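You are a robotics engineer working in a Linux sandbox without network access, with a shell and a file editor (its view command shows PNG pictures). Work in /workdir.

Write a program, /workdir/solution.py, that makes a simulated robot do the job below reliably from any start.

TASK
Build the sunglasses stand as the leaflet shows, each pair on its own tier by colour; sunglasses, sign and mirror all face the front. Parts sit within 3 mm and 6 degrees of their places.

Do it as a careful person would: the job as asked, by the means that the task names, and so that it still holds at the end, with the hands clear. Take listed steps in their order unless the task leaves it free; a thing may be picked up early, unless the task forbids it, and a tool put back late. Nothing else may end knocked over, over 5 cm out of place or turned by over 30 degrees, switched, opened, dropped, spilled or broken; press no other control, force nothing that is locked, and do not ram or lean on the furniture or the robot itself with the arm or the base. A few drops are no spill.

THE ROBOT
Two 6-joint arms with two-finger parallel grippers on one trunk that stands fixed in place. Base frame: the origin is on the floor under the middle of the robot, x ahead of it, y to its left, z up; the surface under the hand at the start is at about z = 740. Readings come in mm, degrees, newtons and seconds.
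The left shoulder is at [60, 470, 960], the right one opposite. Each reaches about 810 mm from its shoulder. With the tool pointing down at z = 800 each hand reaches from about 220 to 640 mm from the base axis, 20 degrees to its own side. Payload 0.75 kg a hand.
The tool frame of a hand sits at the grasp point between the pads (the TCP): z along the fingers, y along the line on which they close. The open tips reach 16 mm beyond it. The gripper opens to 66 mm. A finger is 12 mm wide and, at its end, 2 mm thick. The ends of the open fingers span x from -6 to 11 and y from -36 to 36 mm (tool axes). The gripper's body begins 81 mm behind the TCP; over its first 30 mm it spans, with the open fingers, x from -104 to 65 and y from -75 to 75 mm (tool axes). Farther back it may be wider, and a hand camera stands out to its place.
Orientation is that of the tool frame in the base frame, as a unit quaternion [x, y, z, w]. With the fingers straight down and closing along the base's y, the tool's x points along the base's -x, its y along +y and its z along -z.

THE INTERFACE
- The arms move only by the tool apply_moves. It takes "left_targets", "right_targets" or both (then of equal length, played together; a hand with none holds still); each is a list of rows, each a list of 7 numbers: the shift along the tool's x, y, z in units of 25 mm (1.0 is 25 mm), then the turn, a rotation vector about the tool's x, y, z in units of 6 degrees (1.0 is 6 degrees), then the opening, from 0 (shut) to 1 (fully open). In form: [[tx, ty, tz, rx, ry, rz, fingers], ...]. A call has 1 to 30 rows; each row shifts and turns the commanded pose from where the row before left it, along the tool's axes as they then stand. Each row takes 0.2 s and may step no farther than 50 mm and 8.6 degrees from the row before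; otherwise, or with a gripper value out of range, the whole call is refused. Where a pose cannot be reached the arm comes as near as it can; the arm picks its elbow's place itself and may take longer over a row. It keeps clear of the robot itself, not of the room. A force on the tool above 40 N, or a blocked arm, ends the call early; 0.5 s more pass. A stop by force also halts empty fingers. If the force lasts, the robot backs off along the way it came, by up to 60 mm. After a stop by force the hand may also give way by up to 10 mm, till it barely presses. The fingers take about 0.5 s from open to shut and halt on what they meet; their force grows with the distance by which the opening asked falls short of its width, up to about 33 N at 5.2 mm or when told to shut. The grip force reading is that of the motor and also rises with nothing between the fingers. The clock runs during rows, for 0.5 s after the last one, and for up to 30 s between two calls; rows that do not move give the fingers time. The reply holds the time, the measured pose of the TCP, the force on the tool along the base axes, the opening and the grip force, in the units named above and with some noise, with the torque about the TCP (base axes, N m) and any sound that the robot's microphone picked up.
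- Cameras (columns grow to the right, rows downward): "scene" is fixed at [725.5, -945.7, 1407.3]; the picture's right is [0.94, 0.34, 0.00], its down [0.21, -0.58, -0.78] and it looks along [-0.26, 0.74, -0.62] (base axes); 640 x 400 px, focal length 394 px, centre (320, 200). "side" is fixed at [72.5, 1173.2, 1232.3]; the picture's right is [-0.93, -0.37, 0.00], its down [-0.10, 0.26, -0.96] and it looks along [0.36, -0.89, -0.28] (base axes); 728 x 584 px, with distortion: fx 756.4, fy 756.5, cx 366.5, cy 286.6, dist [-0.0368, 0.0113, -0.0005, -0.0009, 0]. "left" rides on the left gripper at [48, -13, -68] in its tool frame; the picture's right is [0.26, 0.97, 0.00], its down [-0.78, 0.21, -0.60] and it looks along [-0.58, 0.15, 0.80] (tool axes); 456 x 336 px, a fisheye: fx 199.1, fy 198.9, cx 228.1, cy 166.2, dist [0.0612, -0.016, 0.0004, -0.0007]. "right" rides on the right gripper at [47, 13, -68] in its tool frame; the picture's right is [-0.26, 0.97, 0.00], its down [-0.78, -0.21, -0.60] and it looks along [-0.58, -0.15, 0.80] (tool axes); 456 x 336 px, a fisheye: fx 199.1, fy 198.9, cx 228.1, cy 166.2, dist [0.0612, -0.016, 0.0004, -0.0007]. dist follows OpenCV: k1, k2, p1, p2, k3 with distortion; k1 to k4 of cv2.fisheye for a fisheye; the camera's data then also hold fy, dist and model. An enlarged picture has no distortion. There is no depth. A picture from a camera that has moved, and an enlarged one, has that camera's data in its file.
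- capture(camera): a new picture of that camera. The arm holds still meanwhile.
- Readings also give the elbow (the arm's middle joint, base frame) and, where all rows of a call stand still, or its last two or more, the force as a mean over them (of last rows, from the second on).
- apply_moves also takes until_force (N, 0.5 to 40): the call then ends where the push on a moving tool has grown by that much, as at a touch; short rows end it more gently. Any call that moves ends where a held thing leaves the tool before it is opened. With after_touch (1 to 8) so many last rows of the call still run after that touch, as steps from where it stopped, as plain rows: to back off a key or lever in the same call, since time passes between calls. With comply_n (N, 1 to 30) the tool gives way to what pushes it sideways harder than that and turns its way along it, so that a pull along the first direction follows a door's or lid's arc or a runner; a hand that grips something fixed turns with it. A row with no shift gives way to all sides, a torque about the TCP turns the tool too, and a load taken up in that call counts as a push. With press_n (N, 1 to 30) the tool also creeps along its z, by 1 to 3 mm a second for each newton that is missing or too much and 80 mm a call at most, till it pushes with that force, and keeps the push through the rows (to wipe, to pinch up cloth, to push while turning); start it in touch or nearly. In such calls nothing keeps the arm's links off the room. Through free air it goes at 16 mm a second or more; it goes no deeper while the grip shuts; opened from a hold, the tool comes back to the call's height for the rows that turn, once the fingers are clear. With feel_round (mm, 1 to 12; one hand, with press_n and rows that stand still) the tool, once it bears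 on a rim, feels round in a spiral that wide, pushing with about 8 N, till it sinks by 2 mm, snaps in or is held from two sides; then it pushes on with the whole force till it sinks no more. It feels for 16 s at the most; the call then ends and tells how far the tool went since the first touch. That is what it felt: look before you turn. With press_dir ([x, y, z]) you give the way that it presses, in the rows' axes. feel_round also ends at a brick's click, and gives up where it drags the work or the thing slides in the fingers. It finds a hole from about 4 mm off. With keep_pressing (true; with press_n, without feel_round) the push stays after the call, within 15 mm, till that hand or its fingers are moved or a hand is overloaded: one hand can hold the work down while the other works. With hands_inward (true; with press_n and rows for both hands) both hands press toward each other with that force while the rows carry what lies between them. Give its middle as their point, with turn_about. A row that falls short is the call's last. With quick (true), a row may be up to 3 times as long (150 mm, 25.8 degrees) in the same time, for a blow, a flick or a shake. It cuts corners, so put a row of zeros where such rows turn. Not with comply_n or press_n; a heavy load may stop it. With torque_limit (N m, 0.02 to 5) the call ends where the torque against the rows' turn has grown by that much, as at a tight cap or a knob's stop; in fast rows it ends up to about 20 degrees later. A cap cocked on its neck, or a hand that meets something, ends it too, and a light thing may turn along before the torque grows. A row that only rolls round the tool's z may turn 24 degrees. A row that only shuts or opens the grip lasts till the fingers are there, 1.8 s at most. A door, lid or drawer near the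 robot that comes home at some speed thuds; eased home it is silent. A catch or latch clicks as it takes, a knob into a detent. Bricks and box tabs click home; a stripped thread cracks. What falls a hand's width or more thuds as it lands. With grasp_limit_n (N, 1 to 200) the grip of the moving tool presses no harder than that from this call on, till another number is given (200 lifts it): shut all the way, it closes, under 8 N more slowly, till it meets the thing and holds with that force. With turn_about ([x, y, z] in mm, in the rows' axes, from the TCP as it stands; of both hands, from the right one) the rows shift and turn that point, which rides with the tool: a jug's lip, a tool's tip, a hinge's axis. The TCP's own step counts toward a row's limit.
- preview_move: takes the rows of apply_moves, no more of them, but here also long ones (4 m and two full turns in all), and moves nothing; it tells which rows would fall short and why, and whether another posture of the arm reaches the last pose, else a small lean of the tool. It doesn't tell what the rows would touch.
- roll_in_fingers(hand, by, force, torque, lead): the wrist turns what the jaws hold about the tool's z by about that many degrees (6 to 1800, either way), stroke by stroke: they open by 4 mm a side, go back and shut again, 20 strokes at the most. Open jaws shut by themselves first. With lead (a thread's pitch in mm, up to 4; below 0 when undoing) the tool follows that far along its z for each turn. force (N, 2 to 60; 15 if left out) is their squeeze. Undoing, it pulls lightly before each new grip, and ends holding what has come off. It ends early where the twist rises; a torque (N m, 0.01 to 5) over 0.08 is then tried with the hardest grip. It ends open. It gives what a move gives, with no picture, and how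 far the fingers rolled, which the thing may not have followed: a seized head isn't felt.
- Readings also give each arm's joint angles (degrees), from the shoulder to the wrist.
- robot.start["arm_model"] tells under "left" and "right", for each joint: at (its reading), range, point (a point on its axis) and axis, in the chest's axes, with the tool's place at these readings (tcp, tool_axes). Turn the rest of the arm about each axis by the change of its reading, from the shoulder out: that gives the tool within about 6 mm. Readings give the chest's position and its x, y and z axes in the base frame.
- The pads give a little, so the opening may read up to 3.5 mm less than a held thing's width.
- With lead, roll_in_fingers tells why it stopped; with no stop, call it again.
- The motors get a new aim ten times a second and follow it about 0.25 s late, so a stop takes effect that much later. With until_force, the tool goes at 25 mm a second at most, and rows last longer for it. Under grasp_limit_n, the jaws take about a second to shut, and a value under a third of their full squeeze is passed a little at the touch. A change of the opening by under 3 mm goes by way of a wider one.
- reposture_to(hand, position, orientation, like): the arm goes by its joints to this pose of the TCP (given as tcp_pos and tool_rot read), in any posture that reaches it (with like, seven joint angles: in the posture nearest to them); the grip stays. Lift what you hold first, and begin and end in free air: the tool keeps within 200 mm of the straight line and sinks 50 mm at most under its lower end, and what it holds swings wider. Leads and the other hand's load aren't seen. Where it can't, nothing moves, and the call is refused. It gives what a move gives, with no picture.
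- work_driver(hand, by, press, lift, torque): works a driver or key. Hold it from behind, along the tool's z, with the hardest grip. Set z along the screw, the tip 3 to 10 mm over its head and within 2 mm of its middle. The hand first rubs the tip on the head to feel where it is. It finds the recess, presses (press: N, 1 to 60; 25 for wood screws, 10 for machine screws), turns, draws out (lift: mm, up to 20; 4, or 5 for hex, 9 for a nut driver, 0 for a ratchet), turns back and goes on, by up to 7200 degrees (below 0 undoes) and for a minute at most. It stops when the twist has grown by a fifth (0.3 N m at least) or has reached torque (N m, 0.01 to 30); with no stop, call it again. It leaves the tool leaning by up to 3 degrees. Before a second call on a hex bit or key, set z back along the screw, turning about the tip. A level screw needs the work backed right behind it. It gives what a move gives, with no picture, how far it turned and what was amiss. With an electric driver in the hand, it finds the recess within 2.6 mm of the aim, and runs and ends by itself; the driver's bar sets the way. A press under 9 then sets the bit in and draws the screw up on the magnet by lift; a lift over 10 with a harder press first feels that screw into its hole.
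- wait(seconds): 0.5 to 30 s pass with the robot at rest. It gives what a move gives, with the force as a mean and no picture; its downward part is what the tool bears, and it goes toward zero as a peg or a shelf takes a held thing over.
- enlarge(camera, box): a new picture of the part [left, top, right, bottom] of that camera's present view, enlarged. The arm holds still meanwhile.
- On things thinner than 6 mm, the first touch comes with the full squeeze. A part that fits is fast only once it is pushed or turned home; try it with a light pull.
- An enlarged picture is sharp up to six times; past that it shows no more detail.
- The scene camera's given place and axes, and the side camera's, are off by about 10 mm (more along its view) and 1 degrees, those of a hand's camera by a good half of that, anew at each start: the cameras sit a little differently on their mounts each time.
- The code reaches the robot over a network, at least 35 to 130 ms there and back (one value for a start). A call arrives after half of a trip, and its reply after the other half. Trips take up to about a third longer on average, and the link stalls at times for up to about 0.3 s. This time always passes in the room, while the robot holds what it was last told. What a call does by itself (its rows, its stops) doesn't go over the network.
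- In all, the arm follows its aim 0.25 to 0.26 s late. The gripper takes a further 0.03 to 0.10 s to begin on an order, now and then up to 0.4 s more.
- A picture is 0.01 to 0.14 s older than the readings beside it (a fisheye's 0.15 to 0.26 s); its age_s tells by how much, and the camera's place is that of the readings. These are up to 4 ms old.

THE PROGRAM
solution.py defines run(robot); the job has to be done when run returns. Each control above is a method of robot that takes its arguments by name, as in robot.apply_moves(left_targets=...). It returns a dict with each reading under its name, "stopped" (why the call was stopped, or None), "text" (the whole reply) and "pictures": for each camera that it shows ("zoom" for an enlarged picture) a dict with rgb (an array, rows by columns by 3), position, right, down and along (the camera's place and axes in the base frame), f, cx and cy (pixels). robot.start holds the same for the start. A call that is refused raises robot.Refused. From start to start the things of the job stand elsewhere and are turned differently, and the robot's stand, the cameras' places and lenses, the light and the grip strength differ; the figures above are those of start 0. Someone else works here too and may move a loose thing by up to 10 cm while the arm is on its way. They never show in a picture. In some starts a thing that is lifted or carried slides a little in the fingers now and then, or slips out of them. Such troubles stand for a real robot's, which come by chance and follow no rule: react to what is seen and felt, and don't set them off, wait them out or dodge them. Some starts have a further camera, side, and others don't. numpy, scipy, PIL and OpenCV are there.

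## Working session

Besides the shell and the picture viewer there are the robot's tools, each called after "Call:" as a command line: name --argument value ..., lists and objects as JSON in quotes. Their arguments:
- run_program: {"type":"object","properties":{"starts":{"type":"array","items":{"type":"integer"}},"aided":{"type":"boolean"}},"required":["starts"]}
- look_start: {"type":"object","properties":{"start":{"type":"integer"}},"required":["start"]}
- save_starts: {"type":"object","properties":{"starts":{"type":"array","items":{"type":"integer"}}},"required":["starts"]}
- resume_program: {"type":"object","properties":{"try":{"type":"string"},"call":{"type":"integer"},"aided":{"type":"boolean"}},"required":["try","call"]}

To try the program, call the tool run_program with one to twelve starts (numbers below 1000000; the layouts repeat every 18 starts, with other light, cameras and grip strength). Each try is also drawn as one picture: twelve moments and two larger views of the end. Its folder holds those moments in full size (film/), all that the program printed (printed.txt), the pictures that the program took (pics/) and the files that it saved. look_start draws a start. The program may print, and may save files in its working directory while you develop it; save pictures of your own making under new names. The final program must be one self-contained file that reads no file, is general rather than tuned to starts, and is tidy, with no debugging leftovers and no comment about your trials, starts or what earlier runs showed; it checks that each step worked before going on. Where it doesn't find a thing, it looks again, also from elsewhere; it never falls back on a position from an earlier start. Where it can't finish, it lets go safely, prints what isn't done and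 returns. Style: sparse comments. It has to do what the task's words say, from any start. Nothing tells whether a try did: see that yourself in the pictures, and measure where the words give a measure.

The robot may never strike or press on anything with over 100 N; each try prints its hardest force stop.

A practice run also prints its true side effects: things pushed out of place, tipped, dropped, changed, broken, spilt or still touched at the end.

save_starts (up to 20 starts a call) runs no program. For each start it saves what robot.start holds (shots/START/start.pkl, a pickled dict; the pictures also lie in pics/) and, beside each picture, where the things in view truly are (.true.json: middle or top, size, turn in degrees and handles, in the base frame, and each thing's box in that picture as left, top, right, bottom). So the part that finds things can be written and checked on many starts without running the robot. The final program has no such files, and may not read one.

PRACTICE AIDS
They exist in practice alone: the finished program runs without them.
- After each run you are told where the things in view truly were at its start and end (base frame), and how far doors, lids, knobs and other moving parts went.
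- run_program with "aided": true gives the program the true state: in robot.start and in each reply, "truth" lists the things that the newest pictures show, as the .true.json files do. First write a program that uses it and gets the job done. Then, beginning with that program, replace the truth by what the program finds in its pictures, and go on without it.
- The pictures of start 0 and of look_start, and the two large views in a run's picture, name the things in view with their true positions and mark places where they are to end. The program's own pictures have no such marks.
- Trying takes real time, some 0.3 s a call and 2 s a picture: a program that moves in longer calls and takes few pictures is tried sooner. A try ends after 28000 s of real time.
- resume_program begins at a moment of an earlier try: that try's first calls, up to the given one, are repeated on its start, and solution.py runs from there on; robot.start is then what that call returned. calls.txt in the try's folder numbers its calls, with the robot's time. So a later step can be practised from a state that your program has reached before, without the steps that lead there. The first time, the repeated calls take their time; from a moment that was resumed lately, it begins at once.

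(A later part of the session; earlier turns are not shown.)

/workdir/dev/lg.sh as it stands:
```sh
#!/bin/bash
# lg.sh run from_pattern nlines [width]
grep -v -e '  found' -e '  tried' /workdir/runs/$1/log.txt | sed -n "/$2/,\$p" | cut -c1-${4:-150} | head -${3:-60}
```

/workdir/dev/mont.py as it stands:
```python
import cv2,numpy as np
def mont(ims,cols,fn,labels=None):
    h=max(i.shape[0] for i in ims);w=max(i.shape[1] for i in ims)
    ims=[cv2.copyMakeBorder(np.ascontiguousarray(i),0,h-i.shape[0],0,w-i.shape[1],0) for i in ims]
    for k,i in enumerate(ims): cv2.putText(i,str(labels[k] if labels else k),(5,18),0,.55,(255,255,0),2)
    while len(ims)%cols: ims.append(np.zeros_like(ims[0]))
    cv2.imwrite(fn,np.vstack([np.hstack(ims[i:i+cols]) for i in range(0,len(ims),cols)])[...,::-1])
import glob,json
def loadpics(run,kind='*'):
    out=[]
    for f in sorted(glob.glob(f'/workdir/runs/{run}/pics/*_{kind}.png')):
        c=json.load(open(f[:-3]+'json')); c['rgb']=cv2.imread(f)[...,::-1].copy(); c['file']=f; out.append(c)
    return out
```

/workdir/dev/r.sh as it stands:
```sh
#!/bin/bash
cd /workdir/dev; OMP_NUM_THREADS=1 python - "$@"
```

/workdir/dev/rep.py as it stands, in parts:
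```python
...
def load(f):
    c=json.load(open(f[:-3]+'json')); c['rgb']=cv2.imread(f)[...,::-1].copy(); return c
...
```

Call:
run_program --starts '[194,195,196,197,198,199,200,201,202,203]'

```text
start 194: the program ran to its end; ended at 930 s after 587 calls; force stops 0; side effects: none; picture: runs/034_start194/film.png
truly, at the start (base frame, mm): stand plinth middle [432.0, -35.0, 777.0], turned -100.0 degrees; tier beam middle [346.0, -163.0, 752.0], turned -89.0 degrees; grooved bar middle [608.0, -142.0, 747.0], turned 155.0 degrees; temple bar middle [490.0, -351.0, 748.0], turned -96.0 degrees; show sunglasses middle [323.0, 400.0, 762.0], turned -104.0 degrees; stand post middle [289.0, 28.0, 786.0], turned 11.0 degrees; tier beam middle [388.0, -223.0, 752.0], turned -88.0 degrees; grooved bar middle [660.0, -223.0, 747.0], turned 178.0 degrees; temple bar middle [544.0, -389.0, 748.0], turned -93.0 degrees; show sunglasses middle [291.0, 219.0, 761.0], turned -115.0 degrees; stand post middle [397.0, 157.0, 786.0], turned -44.0 degrees; tier beam middle [321.0, -335.0, 752.0], turned -25.0 degrees; grooved bar middle [722.0, -434.0, 747.0], turned -105.0 degrees; temple bar middle [613.0, -386.0, 748.0], turned -99.0 degrees; show sunglasses middle [499.0, 191.0, 763.0], turned -114.0 degrees; stand post middle [602.0, -53.0, 786.0], turned -6.0 degrees
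truly, at the end (base frame, mm): stand plinth middle [432.0, -35.0, 777.0], turned -100.0 degrees; tier beam middle [458.0, -40.0, 866.0], turned -101.0 degrees; grooved bar middle [395.0, -27.0, 795.0], turned -100.0 degrees; temple bar middle [522.0, -50.0, 952.0], turned -100.0 degrees; show sunglasses middle [394.0, -28.0, 820.0], turned -100.0 degrees; stand post middle [458.0, -39.0, 924.0], turned -101.0 degrees; tier beam middle [458.0, -39.0, 788.0], turned -100.0 degrees; grooved bar middle [394.0, -27.0, 873.0], turned -100.0 degrees; temple bar middle [522.0, -52.0, 874.0], turned -101.0 degrees; show sunglasses middle [396.0, -28.0, 897.0], turned -100.0 degrees; stand post middle [458.0, -39.0, 1002.0], turned 79.0 degrees; tier beam middle [458.0, -40.0, 944.0], turned 80.0 degrees; grooved bar middle [394.0, -29.0, 951.0], turned -100.0 degrees; temple bar middle [522.0, -51.0, 796.0], turned -100.0 degrees; show sunglasses middle [394.0, -29.0, 977.0], turned -100.0 degrees; stand post middle [458.0, -40.0, 846.0], turned 79.0 degrees

start 195: the program ran to its end; ended at 445 s after 275 calls; force stops 0; side effects: none; picture: runs/034_start195/film.png
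truly, at the start (base frame, mm): stand plinth middle [611.0, -65.0, 777.0], turned -93.0 degrees; tier beam middle [372.0, -266.0, 752.0], turned -93.0 degrees; grooved bar middle [425.0, -529.0, 747.0], turned 103.0 degrees; temple bar middle [607.0, -469.0, 748.0], turned -81.0 degrees; show sunglasses middle [302.0, 249.0, 762.0], turned -66.0 degrees; stand post middle [423.0, 63.0, 786.0], turned 99.0 degrees; tier beam middle [359.0, -171.0, 752.0], turned 65.0 degrees; grooved bar middle [707.0, -465.0, 747.0], turned -126.0 degrees; temple bar middle [677.0, -318.0, 748.0], turned 1.0 degrees; show sunglasses middle [332.0, 66.0, 761.0], turned -75.0 degrees; stand post middle [478.0, -54.0, 786.0], turned -124.0 degrees; tier beam middle [398.0, -317.0, 752.0], turned -90.0 degrees; grooved bar middle [690.0, -220.0, 747.0], turned 32.0 degrees; temple bar middle [522.0, -339.0, 748.0], turned -88.0 degrees; show sunglasses middle [488.0, 62.0, 763.0], turned -84.0 degrees; stand post middle [543.0, 94.0, 786.0], turned -166.0 degrees
truly, at the end (base frame, mm): stand plinth middle [354.0, 18.0, 777.0], turned -84.0 degrees; tier beam middle [372.0, -266.0, 752.0], turned -93.0 degrees; grooved bar middle [425.0, -529.0, 747.0], turned 103.0 degrees; temple bar middle [607.0, -469.0, 748.0], turned -81.0 degrees; show sunglasses middle [302.0, 249.0, 762.0], turned -66.0 degrees; stand post middle [569.0, 238.0, 786.0], turned 25.0 degrees; tier beam middle [359.0, -171.0, 752.0], turned 65.0 degrees; grooved bar middle [707.0, -465.0, 747.0], turned -126.0 degrees; temple bar middle [677.0, -318.0, 748.0], turned 1.0 degrees; show sunglasses middle [408.0, 419.0, 761.0], turned -26.0 degrees; stand post middle [555.0, 410.0, 786.0], turned 152.0 degrees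; tier beam middle [398.0, -317.0, 752.0], turned -90.0 degrees; grooved bar middle [690.0, -220.0, 747.0], turned 32.0 degrees; temple bar middle [522.0, -339.0, 748.0], turned -88.0 degrees; show sunglasses middle [617.0, 271.0, 806.0], turned 13.0 degrees; stand post middle [543.0, 94.0, 786.0], turned -166.0 degrees
Setback: the right arm was stopped
Setback: the right arm was stopped
Not done: not found: pink sunglasses. Still to fit: plinth, sign, beam, temple bar, grooved bar, yellow sunglasses, post, beam, temple bar, grooved bar, teal sunglasses, post, beam, temple bar, grooved bar, pink sunglasses, post, cap, mirror.

start 196: the program ran to its end; ended at 1134 s after 732 calls; force stops 0; side effects: none; picture: runs/034_start196/film.png
truly, at the start (base frame, mm): stand plinth middle [522.0, -60.0, 777.0], turned 6.0 degrees; tier beam middle [403.0, -201.0, 752.0], turned -79.0 degrees; grooved bar middle [536.0, -265.0, 747.0], turned -92.0 degrees; temple bar middle [503.0, -469.0, 748.0], turned -96.0 degrees; show sunglasses middle [350.0, 336.0, 762.0], turned -89.0 degrees; stand post middle [471.0, 125.0, 786.0], turned 88.0 degrees; tier beam middle [416.0, -272.0, 752.0], turned -90.0 degrees; grooved bar middle [659.0, -118.0, 747.0], turned 45.0 degrees; temple bar middle [591.0, -487.0, 748.0], turned 78.0 degrees; show sunglasses middle [344.0, 86.0, 761.0], turned -66.0 degrees; stand post middle [592.0, -247.0, 786.0], turned -75.0 degrees; tier beam middle [416.0, -348.0, 752.0], turned -90.0 degrees; grooved bar middle [696.0, -281.0, 747.0], turned 134.0 degrees; temple bar middle [750.0, -461.0, 748.0], turned -135.0 degrees; show sunglasses middle [535.0, 155.0, 763.0], turned -106.0 degrees; stand post middle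 [389.0, -57.0, 786.0], turned -131.0 degrees
truly, at the end (base frame, mm): stand plinth middle [334.0, 22.0, 777.0], turned 5.0 degrees; tier beam middle [332.0, 48.0, 788.0], turned -176.0 degrees; grooved bar middle [336.0, -16.0, 873.0], turned -176.0 degrees; temple bar middle [327.0, 112.0, 796.0], turned -176.0 degrees; show sunglasses middle [335.0, -16.0, 820.0], turned 5.0 degrees; stand post middle [332.0, 48.0, 846.0], turned -176.0 degrees; tier beam middle [332.0, 49.0, 866.0], turned -176.0 degrees; grooved bar middle [336.0, -17.0, 795.0], turned 4.0 degrees; temple bar middle [326.0, 113.0, 874.0], turned 4.0 degrees; show sunglasses middle [336.0, -15.0, 897.0], turned 4.0 degrees; stand post middle [332.0, 49.0, 1002.0], turned 4.0 degrees; tier beam middle [331.0, 49.0, 944.0], turned -176.0 degrees; grooved bar middle [336.0, -16.0, 951.0], turned -175.0 degrees; temple bar middle [327.0, 114.0, 952.0], turned -176.0 degrees; show sunglasses middle [337.0, -14.0, 977.0], turned 4.0 degrees; stand post middle [332.0, 49.0, 924.0], turned 4.0 degrees

start 197: the program ran to its end; ended at 1009 s after 607 calls; force stops 0; side effects: none; picture: runs/034_start197/film.png
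truly, at the start (base frame, mm): stand plinth middle [435.0, -120.0, 777.0], turned -89.0 degrees; tier beam middle [339.0, -250.0, 752.0], turned 69.0 degrees; grooved bar middle [587.0, -379.0, 747.0], turned -8.0 degrees; temple bar middle [612.0, -534.0, 748.0], turned -76.0 degrees; show sunglasses middle [350.0, 282.0, 762.0], turned -128.0 degrees; stand post middle [463.0, -272.0, 786.0], turned -157.0 degrees; tier beam middle [322.0, -379.0, 752.0], turned 59.0 degrees; grooved bar middle [625.0, -72.0, 747.0], turned 108.0 degrees; temple bar middle [689.0, -247.0, 748.0], turned 106.0 degrees; show sunglasses middle [304.0, 90.0, 761.0], turned -92.0 degrees; stand post middle [407.0, -14.0, 786.0], turned 93.0 degrees; tier beam middle [412.0, -543.0, 752.0], turned -14.0 degrees; grooved bar middle [585.0, -259.0, 747.0], turned -58.0 degrees; temple bar middle [506.0, -525.0, 748.0], turned 87.0 degrees; show sunglasses middle [500.0, 53.0, 763.0], turned -64.0 degrees; stand post middle [376.0, 57.0, 786.0], turned -95.0 degrees
truly, at the end (base frame, mm): stand plinth middle [342.0, -104.0, 777.0], turned -90.0 degrees; tier beam middle [368.0, -103.0, 944.0], turned -91.0 degrees; grooved bar middle [303.0, -102.0, 795.0], turned -90.0 degrees; temple bar middle [433.0, -106.0, 796.0], turned 88.0 degrees; show sunglasses middle [304.0, -102.0, 820.0], turned -90.0 degrees; stand post middle [368.0, -103.0, 846.0], turned 90.0 degrees; tier beam middle [368.0, -103.0, 866.0], turned -90.0 degrees; grooved bar middle [304.0, -102.0, 951.0], turned -90.0 degrees; temple bar middle [434.0, -104.0, 952.0], turned -90.0 degrees; show sunglasses middle [305.0, -104.0, 897.0], turned -90.0 degrees; stand post middle [368.0, -103.0, 924.0], turned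 -90.0 degrees; tier beam middle [368.0, -104.0, 788.0], turned 88.0 degrees; grooved bar middle [303.0, -103.0, 873.0], turned 90.0 degrees; temple bar middle [432.0, -104.0, 874.0], turned -90.0 degrees; show sunglasses middle [304.0, -103.0, 977.0], turned -90.0 degrees; stand post middle [368.0, -103.0, 1002.0], turned -90.0 degrees
Setback: no free way for the right arm
Setback: no free way for the right arm

start 198: the program ran to its end; ended at 1176 s after 736 calls; force stops 0; side effects: none; picture: runs/034_start198/film.png
truly, at the start (base frame, mm): stand plinth middle [432.0, -114.0, 777.0], turned 70.0 degrees; tier beam middle [685.0, -315.0, 752.0], turned -149.0 degrees; grooved bar middle [727.0, -490.0, 747.0], turned -98.0 degrees; temple bar middle [511.0, -484.0, 748.0], turned -90.0 degrees; show sunglasses middle [337.0, 263.0, 762.0], turned -73.0 degrees; stand post middle [311.0, -253.0, 786.0], turned 85.0 degrees; tier beam middle [334.0, -310.0, 752.0], turned -89.0 degrees; grooved bar middle [480.0, -278.0, 747.0], turned 46.0 degrees; temple bar middle [555.0, -509.0, 748.0], turned 90.0 degrees; show sunglasses middle [348.0, 71.0, 761.0], turned -99.0 degrees; stand post middle [287.0, -41.0, 786.0], turned -117.0 degrees; tier beam middle [299.0, -452.0, 752.0], turned 156.0 degrees; grooved bar middle [678.0, -131.0, 747.0], turned 77.0 degrees; temple bar middle [623.0, -507.0, 748.0], turned -94.0 degrees; show sunglasses middle [490.0, 115.0, 763.0], turned -97.0 degrees; stand post middle [586.0, -17.0, 786.0], turned 136.0 degrees
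truly, at the end (base frame, mm): stand plinth middle [350.0, 10.0, 777.0], turned 68.0 degrees; tier beam middle [326.0, 21.0, 944.0], turned -112.0 degrees; grooved bar middle [386.0, -3.0, 951.0], turned -112.0 degrees; temple bar middle [266.0, 45.0, 952.0], turned -110.0 degrees; show sunglasses middle [384.0, -4.0, 820.0], turned 69.0 degrees; stand post middle [326.0, 20.0, 846.0], turned 68.0 degrees; tier beam middle [326.0, 21.0, 866.0], turned -112.0 degrees; grooved bar middle [386.0, -4.0, 795.0], turned -112.0 degrees; temple bar middle [266.0, 45.0, 874.0], turned -111.0 degrees; show sunglasses middle [386.0, -3.0, 897.0], turned 68.0 degrees; stand post middle [326.0, 21.0, 924.0], turned -112.0 degrees; tier beam middle [326.0, 20.0, 788.0], turned 68.0 degrees; grooved bar middle [386.0, -3.0, 873.0], turned 68.0 degrees; temple bar middle [265.0, 44.0, 796.0], turned -112.0 degrees; show sunglasses middle [387.0, -2.0, 977.0], turned 68.0 degrees; stand post middle [326.0, 21.0, 1002.0], turned 69.0 degrees
Setback: the beam does not show in the hand

start 199: the program ran to its end; ended at 1755 s after 1011 calls; force stops 0; side effects: none; picture: runs/034_start199/film.png
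truly, at the start (base frame, mm): stand plinth middle [457.0, -34.0, 777.0], turned -68.0 degrees; tier beam middle [362.0, -155.0, 752.0], turned -90.0 degrees; grooved bar middle [639.0, -50.0, 747.0], turned 102.0 degrees; temple bar middle [485.0, -416.0, 748.0], turned -87.0 degrees; show sunglasses middle [394.0, 404.0, 762.0], turned -99.0 degrees; stand post middle [347.0, 148.0, 786.0], turned 27.0 degrees; tier beam middle [347.0, -204.0, 752.0], turned -92.0 degrees; grooved bar middle [611.0, -196.0, 747.0], turned -65.0 degrees; temple bar middle [544.0, -392.0, 748.0], turned -83.0 degrees; show sunglasses middle [293.0, 115.0, 761.0], turned -82.0 degrees; stand post middle [292.0, -48.0, 786.0], turned 99.0 degrees; tier beam middle [352.0, -417.0, 752.0], turned 19.0 degrees; grooved bar middle [728.0, -383.0, 747.0], turned -138.0 degrees; temple bar middle [603.0, -357.0, 748.0], turned -85.0 degrees; show sunglasses middle [519.0, 185.0, 763.0], turned -113.0 degrees; stand post middle [414.0, -270.0, 786.0], turned 14.0 degrees
truly, at the end (base frame, mm): stand plinth middle [349.0, -80.0, 777.0], turned -70.0 degrees; tier beam middle [374.0, -71.0, 944.0], turned -70.0 degrees; grooved bar middle [313.0, -93.0, 951.0], turned -71.0 degrees; temple bar middle [435.0, -50.0, 796.0], turned -72.0 degrees; show sunglasses middle [313.0, -92.0, 820.0], turned -70.0 degrees; stand post middle [374.0, -71.0, 1002.0], turned 109.0 degrees; tier beam middle [374.0, -71.0, 788.0], turned 109.0 degrees; grooved bar middle [312.0, -92.0, 873.0], turned 110.0 degrees; temple bar middle [436.0, -49.0, 952.0], turned -70.0 degrees; show sunglasses middle [313.0, -93.0, 897.0], turned -70.0 degrees; stand post middle [374.0, -71.0, 924.0], turned 109.0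 degrees; tier beam middle [374.0, -71.0, 866.0], turned -71.0 degrees; grooved bar middle [313.0, -93.0, 795.0], turned -70.0 degrees; temple bar middle [435.0, -51.0, 874.0], turned -71.0 degrees; show sunglasses middle [313.0, -91.0, 977.0], turned -71.0 degrees; stand post middle [374.0, -71.0, 846.0], turned 109.0 degrees
Setback: the plinth is not where it was
Setback: the grooved bar has slid in the fingers
Setback: the mirror does not go in
Setback: the mirror does not go in

start 200: the program ran to its end; ended at 1039 s after 687 calls; force stops 0; side effects: none; picture: runs/034_start200/film.png
truly, at the start (base frame, mm): stand plinth middle [575.0, 31.0, 777.0], turned -87.0 degrees; tier beam middle [355.0, -136.0, 752.0], turned -88.0 degrees; grooved bar middle [422.0, -77.0, 747.0], turned 8.0 degrees; temple bar middle [424.0, -443.0, 748.0], turned 143.0 degrees; show sunglasses middle [351.0, 404.0, 762.0], turned -92.0 degrees; stand post middle [343.0, -11.0, 786.0], turned -112.0 degrees; tier beam middle [458.0, -213.0, 752.0], turned -88.0 degrees; grooved bar middle [681.0, -124.0, 747.0], turned 33.0 degrees; temple bar middle [549.0, -373.0, 748.0], turned -99.0 degrees; show sunglasses middle [377.0, 244.0, 761.0], turned -110.0 degrees; stand post middle [576.0, -183.0, 786.0], turned 165.0 degrees; tier beam middle [345.0, -270.0, 752.0], turned -86.0 degrees; grooved bar middle [710.0, -245.0, 747.0], turned -112.0 degrees; temple bar middle [715.0, -427.0, 748.0], turned -38.0 degrees; show sunglasses middle [521.0, 191.0, 763.0], turned -65.0 degrees; stand post middle [516.0, -126.0, 786.0], turned 3.0 degrees
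truly, at the end (base frame, mm): stand plinth middle [367.0, -13.0, 777.0], turned -97.0 degrees; tier beam middle [392.0, -16.0, 944.0], turned -97.0 degrees; grooved bar middle [328.0, -9.0, 795.0], turned 83.0 degrees; temple bar middle [457.0, -24.0, 874.0], turned 83.0 degrees; show sunglasses middle [328.0, -9.0, 820.0], turned -97.0 degrees; stand post middle [392.0, -16.0, 846.0], turned 83.0 degrees; tier beam middle [393.0, -17.0, 788.0], turned 83.0 degrees; grooved bar middle [328.0, -9.0, 951.0], turned 83.0 degrees; temple bar middle [457.0, -24.0, 796.0], turned -97.0 degrees; show sunglasses middle [328.0, -10.0, 897.0], turned -96.0 degrees; stand post middle [392.0, -16.0, 1002.0], turned 83.0 degrees; tier beam middle [393.0, -16.0, 866.0], turned 83.0 degrees; grooved bar middle [329.0, -9.0, 873.0], turned 83.0 degrees; temple bar middle [456.0, -25.0, 952.0], turned 83.0 degrees; show sunglasses middle [328.0, -9.0, 977.0], turned -96.0 degrees; stand post middle [392.0, -16.0, 924.0], turned -97.0 degrees

start 201: the program ran to its end; ended at 1033 s after 669 calls; force stops 0; side effects: none; picture: runs/034_start201/film.png
truly, at the start (base frame, mm): stand plinth middle [459.0, -16.0, 777.0], turned 180.0 degrees; tier beam middle [396.0, -148.0, 752.0], turned -82.0 degrees; grooved bar middle [627.0, -51.0, 747.0], turned 169.0 degrees; temple bar middle [500.0, -380.0, 748.0], turned -90.0 degrees; show sunglasses middle [379.0, 393.0, 762.0], turned -109.0 degrees; stand post middle [358.0, -73.0, 786.0], turned 174.0 degrees; tier beam middle [351.0, -257.0, 752.0], turned -102.0 degrees; grooved bar middle [611.0, -187.0, 747.0], turned -175.0 degrees; temple bar middle [557.0, -356.0, 748.0], turned -81.0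 degrees; show sunglasses middle [286.0, 226.0, 761.0], turned -98.0 degrees; stand post middle [331.0, 33.0, 786.0], turned -171.0 degrees; tier beam middle [378.0, -433.0, 752.0], turned -46.0 degrees; grooved bar middle [679.0, -264.0, 747.0], turned 18.0 degrees; temple bar middle [712.0, -412.0, 748.0], turned -64.0 degrees; show sunglasses middle [444.0, 180.0, 763.0], turned -107.0 degrees; stand post middle [285.0, -65.0, 786.0], turned 30.0 degrees
truly, at the end (base frame, mm): stand plinth middle [330.0, 26.0, 777.0], turned 178.0 degrees; tier beam middle [329.0, -1.0, 788.0], turned -3.0 degrees; grooved bar middle [333.0, 65.0, 951.0], turned 178.0 degrees; temple bar middle [326.0, -65.0, 796.0], turned -1.0 degrees; show sunglasses middle [332.0, 64.0, 820.0], turned 178.0 degrees; stand post middle [329.0, 0.0, 846.0], turned -1.0 degrees; tier beam middle [330.0, 0.0, 866.0], turned 179.0 degrees; grooved bar middle [332.0, 64.0, 795.0], turned 178.0 degrees; temple bar middle [328.0, -65.0, 874.0], turned -1.0 degrees; show sunglasses middle [330.0, 64.0, 897.0], turned 179.0 degrees; stand post middle [329.0, 0.0, 924.0], turned 178.0 degrees; tier beam middle [330.0, 0.0, 944.0], turned 178.0 degrees; grooved bar middle [332.0, 65.0, 873.0], turned -2.0 degrees; temple bar middle [328.0, -65.0, 952.0], turned 177.0 degrees; show sunglasses middle [333.0, 64.0, 977.0], turned 178.0 degrees; stand post middle [329.0, 0.0, 1002.0], turned -2.0 degrees
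Setback: the post has slid in the fingers
Setback: the right arm was stopped

start 202: the program ran to its end; ended at 966 s after 619 calls; force stops 0; side effects: none; picture: runs/034_start202/film.png
truly, at the start (base frame, mm): stand plinth middle [375.0, -9.0, 777.0], turned 8.0 degrees; tier beam middle [387.0, -160.0, 752.0], turned -88.0 degrees; grooved bar middle [640.0, -299.0, 747.0], turned -172.0 degrees; temple bar middle [478.0, -367.0, 748.0], turned -96.0 degrees; show sunglasses middle [334.0, 369.0, 762.0], turned -70.0 degrees; stand post middle [643.0, -19.0, 786.0], turned -37.0 degrees; tier beam middle [361.0, -215.0, 752.0], turned -92.0 degrees; grooved bar middle [562.0, -137.0, 747.0], turned -100.0 degrees; temple bar middle [539.0, -361.0, 748.0], turned -93.0 degrees; show sunglasses middle [263.0, 210.0, 761.0], turned -91.0 degrees; stand post middle [499.0, -14.0, 786.0], turned 167.0 degrees; tier beam middle [357.0, -282.0, 752.0], turned -105.0 degrees; grooved bar middle [678.0, -448.0, 747.0], turned -144.0 degrees; temple bar middle [668.0, -163.0, 748.0], turned 75.0 degrees; show sunglasses middle [442.0, 168.0, 763.0], turned -62.0 degrees; stand post middle [302.0, -363.0, 786.0], turned -68.0 degrees
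truly, at the end (base frame, mm): stand plinth middle [340.0, -3.0, 777.0], turned 5.0 degrees; tier beam middle [338.0, 23.0, 866.0], turned -174.0 degrees; grooved bar middle [345.0, -41.0, 951.0], turned -174.0 degrees; temple bar middle [331.0, 88.0, 874.0], turned 6.0 degrees; show sunglasses middle [344.0, -40.0, 820.0], turned 5.0 degrees; stand post middle [338.0, 23.0, 1002.0], turned 5.0 degrees; tier beam middle [338.0, 23.0, 944.0], turned -174.0 degrees; grooved bar middle [343.0, -41.0, 795.0], turned -175.0 degrees; temple bar middle [331.0, 87.0, 796.0], turned 5.0 degrees; show sunglasses middle [345.0, -41.0, 897.0], turned 5.0 degrees; stand post middle [338.0, 23.0, 924.0], turned -174.0 degrees; tier beam middle [337.0, 23.0, 788.0], turned 5.0 degrees; grooved bar middle [344.0, -41.0, 873.0], turned 5.0 degrees; temple bar middle [331.0, 88.0, 952.0], turned 6.0 degrees; show sunglasses middle [344.0, -41.0, 977.0], turned 6.0 degrees; stand post middle [337.0, 23.0, 846.0], turned 5.0 degrees

start 203: the program ran to its end; ended at 1060 s after 691 calls; force stops 0; side effects: none; picture: runs/034_start203/film.png
truly, at the start (base frame, mm): stand plinth middle [452.0, -144.0, 777.0], turned -87.0 degrees; tier beam middle [361.0, -264.0, 752.0], turned -91.0 degrees; grooved bar middle [406.0, -506.0, 747.0], turned 164.0 degrees; temple bar middle [498.0, -359.0, 748.0], turned 81.0 degrees; show sunglasses middle [301.0, 279.0, 762.0], turned -112.0 degrees; stand post middle [399.0, 79.0, 786.0], turned 148.0 degrees; tier beam middle [362.0, -313.0, 752.0], turned -90.0 degrees; grooved bar middle [630.0, -65.0, 747.0], turned -27.0 degrees; temple bar middle [700.0, -233.0, 748.0], turned 110.0 degrees; show sunglasses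 middle [314.0, 106.0, 761.0], turned -93.0 degrees; stand post middle [349.0, -20.0, 786.0], turned 127.0 degrees; tier beam middle [361.0, -391.0, 752.0], turned -98.0 degrees; grooved bar middle [573.0, -402.0, 747.0], turned 106.0 degrees; temple bar middle [756.0, -525.0, 748.0], turned -71.0 degrees; show sunglasses middle [548.0, 73.0, 763.0], turned -110.0 degrees; stand post middle [292.0, -211.0, 786.0], turned 94.0 degrees
truly, at the end (base frame, mm): stand plinth middle [343.0, -74.0, 777.0], turned -88.0 degrees; tier beam middle [369.0, -74.0, 944.0], turned -88.0 degrees; grooved bar middle [304.0, -76.0, 873.0], turned 92.0 degrees; temple bar middle [434.0, -72.0, 796.0], turned 92.0 degrees; show sunglasses middle [305.0, -75.0, 820.0], turned -88.0 degrees; stand post middle [369.0, -74.0, 1002.0], turned 92.0 degrees; tier beam middle [369.0, -74.0, 866.0], turned -88.0 degrees; grooved bar middle [304.0, -76.0, 951.0], turned -88.0 degrees; temple bar middle [433.0, -72.0, 952.0], turned 91.0 degrees; show sunglasses middle [305.0, -76.0, 897.0], turned -88.0 degrees; stand post middle [369.0, -74.0, 924.0], turned -88.0 degrees; tier beam middle [369.0, -73.0, 788.0], turned -88.0 degrees; grooved bar middle [305.0, -75.0, 795.0], turned -88.0 degrees; temple bar middle [434.0, -73.0, 874.0], turned -88.0 degrees; show sunglasses middle [304.0, -76.0, 977.0], turned -89.0 degrees; stand post middle [369.0, -74.0, 846.0], turned 92.0 degrees
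Setback: the temple bar has slid in the fingers
```

```bash
cd /workdir; dev/lg.sh 034_start195 "GRASP|TROUBLE|SITE|PARK|BLOCKERS|DRAW|INHAND|IDENTIFY|forget|STOP|held|HOLDER|width" 70 190
```

```text
(no output)
```

View /workdir/runs/034_start195/film.png

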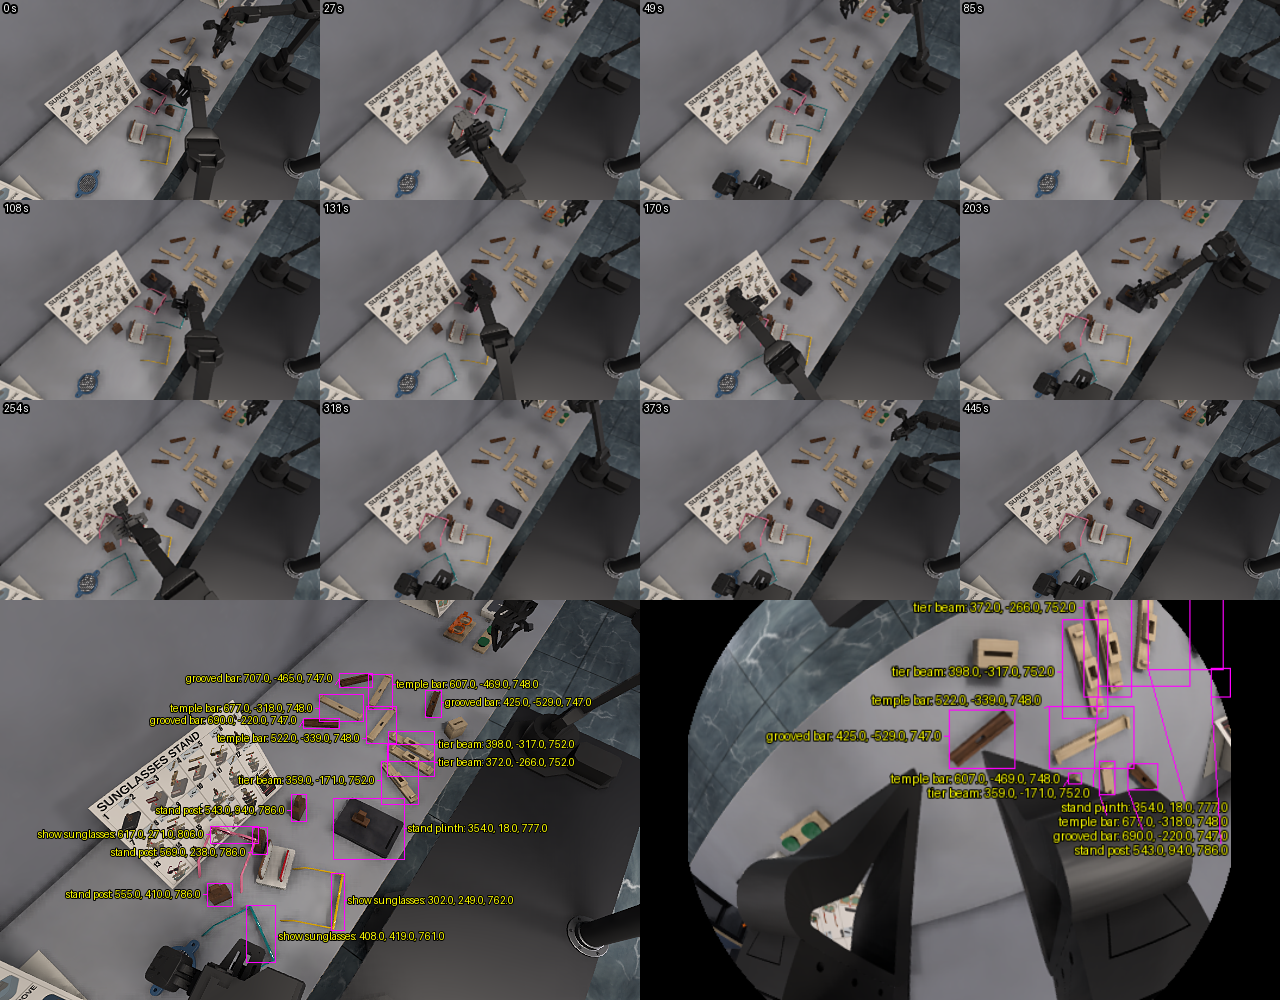

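```bash
cd /workdir; cat dev/lg.sh; grep -a -E "GRASP|TROUBLE|SITE|PARK|BLOCKERS|DRAW|INHAND|IDENTIFY|forget|STOP|held|HOLDER|width|carry|wider" runs/034_start195/log.txt | cut -c1-200 | head -120
```

```text
#!/bin/bash
# lg.sh run from_pattern nlines [width]
grep -v -e '  found' -e '  tried' /workdir/runs/$1/log.txt | sed -n "/$2/,\$p" | cut -c1-${4:-150} | head -${3:-60}
 122 SITE [348.  22.] -92.85795749348475 398.0675452823241
 124 GRASP post left 84 [419.7  66.8 739.9] tilt 0.0 skew 0 at [ 0.  0. 40.]
 135   width 22.6 24
 138   held [ 1.  -0.  -1.6  0.3 -0.3  0.2]
 142 PARK post [587.  319.6] 10
 149   carry   [-0.5 -2.1  0.9 -0.3  0.1  0.2] [1.8 0.2 2.6]
 149   carry T [-0.7  0.1  1.   0.3  0.3 -0.1] [ 2.2 -0.5  0.9]
 153 GRASP teal sunglasses left 15 [327.8  69.1 740. ] tilt -0.0 skew 0 at [ 0.  0. 29.]
 159   width 5.3 6.0
 161   held [ 1.9 -0.  -0.5 -0.4 -0.2  0.3]
 162 PARK teal sunglasses [404.8 424.2] 11
 167   carry   [-1.6  0.8 -0.2  0.1  0.1  0.1] [1.2 0.2 2.4]
 168   carry T [-0.4 -0.2  0.8 -0.3 -0.1  0.2] [-3.4  1.2  6.1]
 171 GRASP pink sunglasses left 45 [485.4  65.8 740. ] tilt 9.0 skew 0 at [ 0.  0. 31.]
 177   width 4.9 6.0
 180   held [ 0.2  0.1 -0.9 -0.5 -0.2  0. ]
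 180 PARK pink sunglasses [623.  491.6] 31
 190   carry   [ 1.4 -0.1  2.6 -0.3 -0.3  0.1] [ 2.1 -0.7  4. ]
 191   carry T [ 0.7 -1.3  2.   0.1 -0.2 -0.1] [1.1 0.  2.1]
 193   forget pink sunglasses [624.1 490.6 740. ]
 195 GRASP post left 90 [476.1 -51.2 739.9] tilt 36.0 skew 0 at [ 0.  0. 40.]
 203   width 22.7 24
 205   held [-1.2  0.   0.1 -0.1 -0.1  0.1]
 206 PARK post [552.  416.4] 17
 214   carry   [-1.7  0.3  1.  -0.1  0.3 -0. ] [-0.3 -0.6  1.8]
 215   carry T [-0.7 -1.2  0.8 -0.   0.2 -0. ] [ 0.6 -1.   0. ]
 220 GRASP plinth right 160 [608.9 -62.  740. ] tilt 42.0 skew 0 at [ 0. 26. 60.]
 227   width 16.5 15
 234   carry T [13.  19.3  1.3  1.3 -3.2  1.2] [ 6.3  3.4 -3.7]
 235   carry T [14.9 22.9  1.1  1.7 -3.7  0.9] [ 2.6 -7.2  5.3]
 236   carry T [18.5 28.8  1.   1.8 -3.9  0.5] [  2.7 -10.1   6.3]
 238 STOP None ["right hand out of reach, approached as far as the arm can: row 10 (row 10: the arm would meet the robot's body; short by 5.0 mm and 1.0 degrees)"]
 239 TROUBLE the right arm was stopped 
 239 STOP None ["right hand out of reach, approached as far as the arm can: row 1 (row 1: the arm would meet the robot's body; short by 14.0 mm and 2.0 degrees)"]
 239 TROUBLE the right arm was stopped 
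 250   forget post [587.2 319.3 740. ]
 276 IDENTIFY post [15.3  0.  13.8] 1 [0.62, 0.0, 0.62] [ -0.    0.    1.  740.9]
```

```bash
cd /workdir; sed -n '/GRASP pink/,/GRASP plinth/p' runs/034_start195/log.txt | cut -c1-220 | head -50; cat dev/mo.py; ls runs/034_start195/o | tr '\n' ' '
```

```text
 171 GRASP pink sunglasses left 45 [485.4  65.8 740. ] tilt 9.0 skew 0 at [ 0.  0. 31.]
 174 L25 l pink[0.49 0.47 0.67 n500 s0.5] post[0.50 0.40 0.90 n158 s1.1]
 176 L26 l pink[0.51 0.35 0.78 n418 s1.7] post[0.58 0.48 0.86 n85 s0.8]
 176   at grip [-0.5 -0.2 -0.5]
 177   width 4.9 6.0
 179 L27 l pink[0.50 0.38 0.56 n305 s0.6] post[0.57 0.45 0.91 n198 s1.3] !sign[0.00 0.00 0.00 n0 s0.0] !holder[0.00 0.00 0.00 n0 s0.0]
 180   held [ 0.2  0.1 -0.9 -0.5 -0.2  0. ]
 180 PARK pink sunglasses [623.  491.6] 31
 189 L28 l pink[0.61 0.51 0.80 n312 s0.3]
 190   carry   [ 1.4 -0.1  2.6 -0.3 -0.3  0.1] [ 2.1 -0.7  4. ]
 191   carry T [ 0.7 -1.3  2.   0.1 -0.2 -0.1] [1.1 0.  2.1]
 193 L29 l !pink[0.29 0.04 0.52 n464 s1.9]
 193   forget pink sunglasses [624.1 490.6 740. ]
 195   found 
 195   tried pink[616. 497.][0.38 0.05 0.78] pink[668. 515.][0.34 0.09 0.58] pink[550. 477.][0.30 0.11 0.90] pink[609. 496.][0.32 0.04 0.75] pink[644. 508.][0.29 0.08 0.75] pink[586. 482.][0.31 0.04 0.75] pink[615. 498.]
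 195 GRASP post left 90 [476.1 -51.2 739.9] tilt 36.0 skew 0 at [ 0.  0. 40.]
 199 L30 l post[0.68 0.50 0.97 n133 s1.2]
 199   found 
 199   tried 
 201 L31 l post[0.55 0.50 0.89 n181 s2.2]
 201   found 
 201   tried 
 202   at grip [ 0.9 -1.   1.3]
 202   at grip [ 1.  -1.1  1.4]
 203   at grip [ 0.1 -0.9  1. ]
 203   width 22.7 24
 205 L32 l post[0.58 0.52 0.87 n156 s0.2]
 205   found 
 205   tried 
 205   held [-1.2  0.   0.1 -0.1 -0.1  0.1]
 206 PARK post [552.  416.4] 17
 213 L33 l post[0.61 0.52 0.87 n158 s0.2]
 213   found 
 213   tried 
 214   carry   [-1.7  0.3  1.  -0.1  0.3 -0. ] [-0.3 -0.6  1.8]
 215   carry T [-0.7 -1.2  0.8 -0.   0.2 -0. ] [ 0.6 -1.   0. ]
 217 L34 l post[0.64 0.50 0.97 n132 s0.2]
 218   found 
 218   tried 
 220 GRASP plinth right 160 [608.9 -62.  740. ] tilt 42.0 skew 0 at [ 0. 26. 60.]
import sys,glob,cv2; sys.path.insert(0,'/workdir/dev')
from mont import mont
# mo.py run cols scale n1 n2 ...
run,cols,sc=sys.argv[1],int(sys.argv[2]),float(sys.argv[3]); ims=[];lab=[]
for a in sys.argv[4:]:
    r=run
    if ':' in a: s,a=a.split(':'); r=run.split('_')[0]+'_start'+s
    for n in (range(int(a.split('-')[0]),int(a.split('-')[1])+1) if '-' in a else [int(a)]):
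        im=cv2.imread('/workdir/runs/%s/o/%03d.jpg'%(r,n))
        if im is not None: ims.append(cv2.resize(im[...,::-1],None,fx=sc,fy=sc,interpolation=cv2.INTER_AREA if sc<1 else cv2.INTER_CUBIC)); lab.append(n)
mont(ims,cols,'/workdir/v/m.jpg',lab)
001.jpg 002.jpg 003.jpg 004.jpg 005.jpg 006.jpg 007.jpg 008.jpg 009.jpg 010.jpg 011.jpg 012.jpg 013.jpg 014.jpg 015.jpg 016.jpg 017.jpg 018.jpg 019.jpg 020.jpg 021.jpg 022.jpg 023.jpg 024.jpg 025.jpg 026.jpg 027.jpg 028.jpg 029.jpg 030.jpg 031.jpg 032.jpg 033.jpg 034.jpg 035.jpg 036.jpg 037.jpg 038.jpg 039.jpg 040.jpg 041.jpg 042.jpg 043.jpg 044.jpg 045.jpg 046.jpg 047.jpg 048.jpg 049.jpg 050.jpg 051.jpg 052.jpg 053.jpg 054.jpg 055.jpg 056.jpg 057.jpg 058.jpg 059.jpg 060.jpg 061.jpg 062.jpg 063.jpg 064.jpg 065.jpg 066.jpg 067.jpg 068.jpg 069.jpg 070.jpg 071.jpg 072.jpg 073.jpg 074.jpg 075.jpg 076.jpg 077.jpg 078.jpg 079.jpg 080.jpg 081.jpg 082.jpg 083.jpg 084.jpg 085.jpg 086.jpg 087.jpg 088.jpg 089.jpg 090.jpg 091.jpg 092.jpg 093.jpg 094.jpg 095.jpg 096.jpg 097.jpg 098.jpg 099.jpg 100.jpg 101.jpg 102.jpg 103.jpg 104.jpg 105.jpg 
```

```bash
cd /workdir; python dev/mo.py 034_start195 3 0.9 27-30 33 34
```

```text
(no output)
```

View /workdir/v/m.jpg

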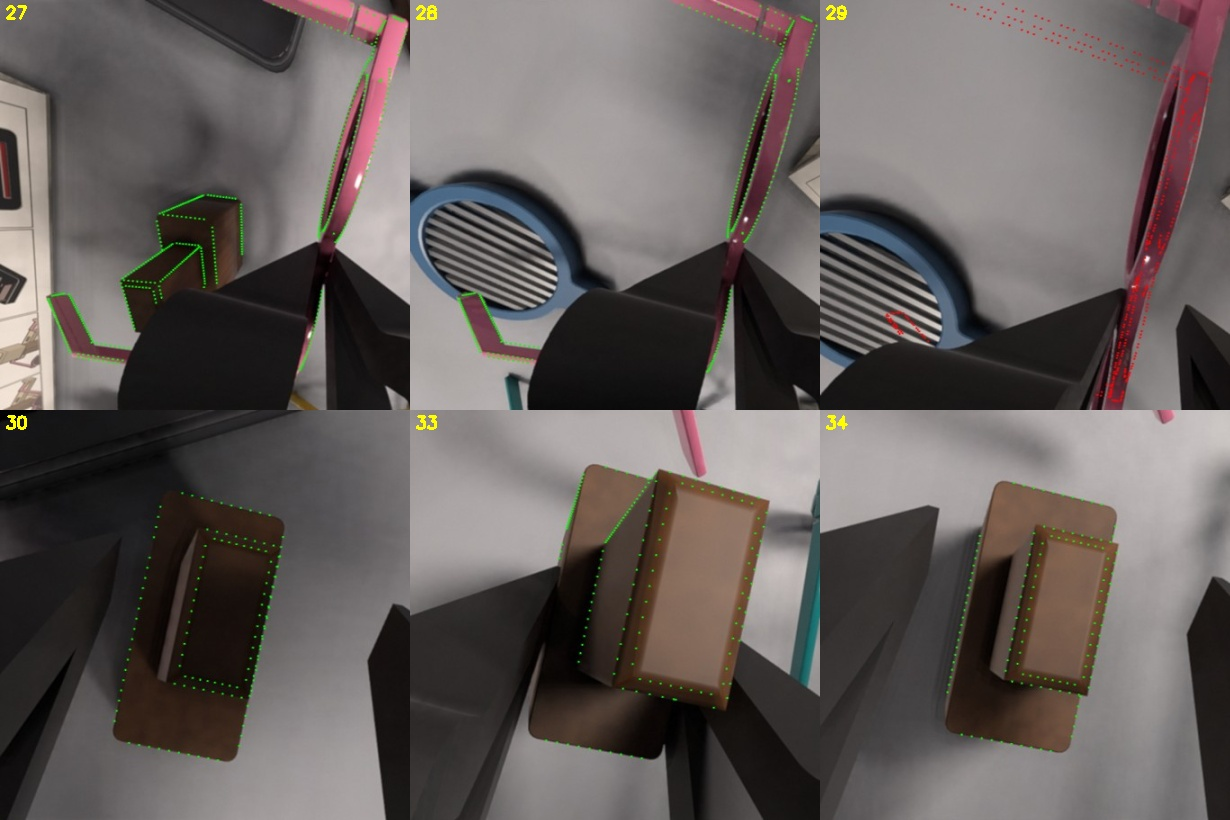

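```bash
cd /workdir; cat dev/top.py; ls shots | tr '\n' ' '; sed -n 50,112p src/j_job.py
```

```text
from fake import *
COL={'plinth':(60,60,60),'beam':(0,160,220),'temple bar':(0,200,0),'grooved bar':(30,60,160),'post':(120,40,40),'cap':(200,120,0),'sign':(0,0,255),'mirror':(255,0,255),'holder':(160,160,160),'leaflet':(200,200,200)}
def draw(W,label,S=.42):
    im=np.full((int(700*S),int(1200*S),3),255,np.uint8)
    px=lambda p:np.c_[(520-p[...,1].ravel())*S,(900-p[...,0].ravel())*S]
    for a in W.arms:
        for r in (598,735): cv2.circle(im,tuple(px(a.shoulder[None])[0].astype(int)),int(r*S),(220,220,255),1)
    for p in W.parts:
        for box in app(p.where(),p.shape.corners).reshape(-1,8,3):
            h=cv2.convexHull((px(box)*8).astype(np.int32)); c=COL.get(p.kind,(0,200,200) if 'yel' in p.kind else (160,160,0) if 'teal' in p.kind else (200,100,255))
            cv2.polylines(im,[h],True,c,1,cv2.LINE_AA,3)
        if p.kind=='plinth': cv2.circle(im,tuple(px(app(p.T,[[0,-72,0]]))[0].astype(int)),3,(0,0,255),-1)
    cv2.putText(im,label,(3,14),0,.5,(0,0,0),1); cv2.rectangle(im,(0,0),im.shape[1::-1],(0,0,0),1)
    return im
def sheet(ims,c=3):
    ims+= [ims[0]*0]*(-len(ims)%c); cv2.imwrite('/workdir/v/m.png',np.vstack([np.hstack(ims[i:i+c]) for i in range(0,len(ims),c)]))
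if __name__=='__main__': sheet([draw(make(s),str(s)) for s in eval(sys.argv[1])])
0 1 10 11 12 13 14 15 16 17 18 19 2 3 36 37 4 5 6 7 8 9     def fixtures(self, more=()):
        return Obstacles([(p.shape, p.T) for p in self.parts if p.kind in ("holder", "leaflet")] + [*more])

    def placing(self, kind, goal, obstacles, depth):
        """What each grip of each arm costs at the goal."""
        grips = GRIPS[kind]
        costs = [self.costs(kind, T, obstacles, depth + 30, grips.firm) for T in goal @ turns(kind)]
        return np.min(costs, 0) - grips.costs

    def in_the_way(self, site):
        """The things that stand on the plinth's way to the site, too near it, or where the tiers will hang over."""
        plinth = self.the("plinth")

        def gap(part):
            local = app(inv(track_between(plinth.T, site)), app(part.T, part.shape.edges[::6, :3]))
            gaps = norm(np.maximum(abs(local[..., :2]) - [60, 86], 0), axis=-1)
            under = norm(np.maximum(abs(local[-1] - OVERHANG.centre) - OVERHANG.halves[0], 0), axis=-1).min()
            return min(gaps[1:].min() - 10, (gaps[-1] - np.where(local[-1, :, 2] > 40, 35, 0)).min(),
                       under - 18 * (part.kind in PINCHES))
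        staying = norm((site - plinth.T)[:3, 3]) < 1
        return [part for part in self.parts if part is not plinth and gap(part) < (-9 if staying else 0)]

    def choose_site(self):
        """Where the stand is easiest to build. The plinth is too heavy to lift, so it keeps its heading."""
        here, fixtures, taking = self.the("plinth").T, self.fixtures(), {}
        for kind, grips in GRIPS.items():
            costs = np.array([self.costs(kind, part.T, fixtures, only=grips.upright | grips.firm)
                              for part in self.loose(kind)])
            regrip = np.where(np.isfinite(costs.min(2, keepdims=True)) & (kind not in SLOTS), RESTAGE, np.inf)
            costs = np.minimum(np.where(grips.firm, costs - grips.costs, np.inf), regrip)
            taking[kind] = [np.minimum(costs, transfer).mean(0) + grips.costs
                            for transfer in (HANDOVER + ROUGH, HANDOVER + ROUGH if kind in SLOTS else RESTAGE + 20)]

        def effort(site):
            cost = sum(30 if part.kind in MOVABLE else np.inf for part in self.in_the_way(site))
            if site is not here and app(site, SHAPES["plinth"].corners)[:, 0].min() < 245:
                return np.inf
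            return cost + 40 * (site is not here) + 0.1 * norm((site - here)[:3, 3])
        best, chosen, movable = np.inf, None, np.isfinite(self.costs("plinth", here, fixtures).min())
        spots = lattice(range(330, 520, 30), range(-170, 200, 30))
        for _ in range(2):
            sites = [here] + [pose((x, y, TABLE), here[:3, :3]) for x, y in spots if movable and x >= 330]
            for cost, site in sorted(((effort(site), site) for site in sites), key=lambda pair: pair[0]):
                stand = stand_at(site)
                for n in (18, 1, 3, 13, 4, 14, 5, 15, 17, 2, 16):
                    if cost < best:
                        kind, _, _, depth = STEPS[n]
                        placing = self.placing(kind, stand[n][1], self.fixtures(stand[:n]), depth)
                        cost += (placing + taking[kind][int(ferrying(site))]).min()
                if cost < best:
                    best, chosen = cost, site
            if chosen is None:
                raise Trouble("there is no place where the arms can build the stand")
            spots = chosen[:2, 3] + lattice((-12, 0, 12), (-12, 0, 12))
        dbg.log("SITE", chosen[:2, 3], heading(here[:3, 0]), best)  #D
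        return chosen

    def park(self, arm, onward=None):
        """Sets the held part down on a free spot, off the site, from which it can be taken on its onward way."""
        part, grips, plinth = arm.held, GRIPS[arm.held.kind], self.the("plinth")
        onward = np.tile(np.where(grips.firm, 0, np.inf), (2, 1)) if onward is None else onward
        onward = np.where(grips.upright & (grips.skews == 0), onward, np.inf)
        track = [(plinth.shape, T) for T in track_between(plinth.T, self.site)] if plinth else []
```

```bash
cd /workdir; sed -n 112,120p src/j_job.py; ls shots/0 shots/0/pics; dev/r.sh <<'EOF'
import pickle,cv2,numpy as np
ims=[]
for s in range(18):
    st=pickle.load(open('/workdir/shots/%d/start.pkl'%s,'rb'))
    out=[]
    acc=None
    for cam in ('scene',):
        p=st['pictures'][cam]
        S=0.26
        xs=1100-np.arange(int(950*S))/S; ys=1000-np.arange(int(2000*S))/S
        P=np.stack(np.broadcast_arrays(xs[:,None],ys[None,:],740.),-1)-np.array(p['position'])
        c=P@np.array([p['right'],p['down'],p['along']]).T
        u=(c[...,0]/c[...,2]*p['f']+p['cx']).astype(np.float32); v=(c[...,1]/c[...,2]*p['f']+p['cy']).astype(np.float32)
        im=cv2.remap(np.array(p['rgb'])[...,::-1].copy(),u,v,cv2.INTER_LINEAR)
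        f=lambda x,y:(int((1000-y)*S),int((1100-x)*S))
        cv2.rectangle(im,f(255,-700),f(680,500),(0,255,0),1)
        cv2.putText(im,str(s),(3,14),0,.5,(0,255,255),1)
    ims.append(im)
cv2.imwrite('/workdir/v/m.jpg',np.vstack([np.hstack(ims[i:i+3]) for i in range(0,18,3)]))
EOF
```

```text
        track = [(plinth.shape, T) for T in track_between(plinth.T, self.site)] if plinth else []
        now, later = self.obstacles(), self.obstacles(more=[*stand_at(self.site), (OVERHANG, self.site), *track])
        tips = spheres(arm.wide)[:2 * len(FINGER)]
        z = TABLE + max(1 - (app(inv(part.T), tips[:, :3])[:, 2] - 1.25 * tips[:, 3]).min(), 0)
        spots = pose(RNG.uniform((290, -700, z), (680, 500, z), (6000, 3)), spin(2, RNG.uniform(0, 360, 6000)))
        spots = spots[reachable(arm, spots @ inv(part.T))[1] > 6]
        ahead = onward + grips.costs + 20 * (1 + grips.poses[:, 2, 2])
        ahead = np.min([np.where(reachable(self.arms[a], spots @ grips.poses[g])[1] > 8, ahead[a, g], np.inf)
                        for a in (0, 1) for g in np.argsort(ahead[a])[:12]], 0)
shots/0:
pics
start.pkl

shots/0/pics:
000_left.json
000_left.png
000_left.true.json
000_right.json
000_right.png
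000_right.true.json
000_scene.json
000_scene.png
000_scene.true.json
000_side.json
000_side.png
000_side.true.json
```

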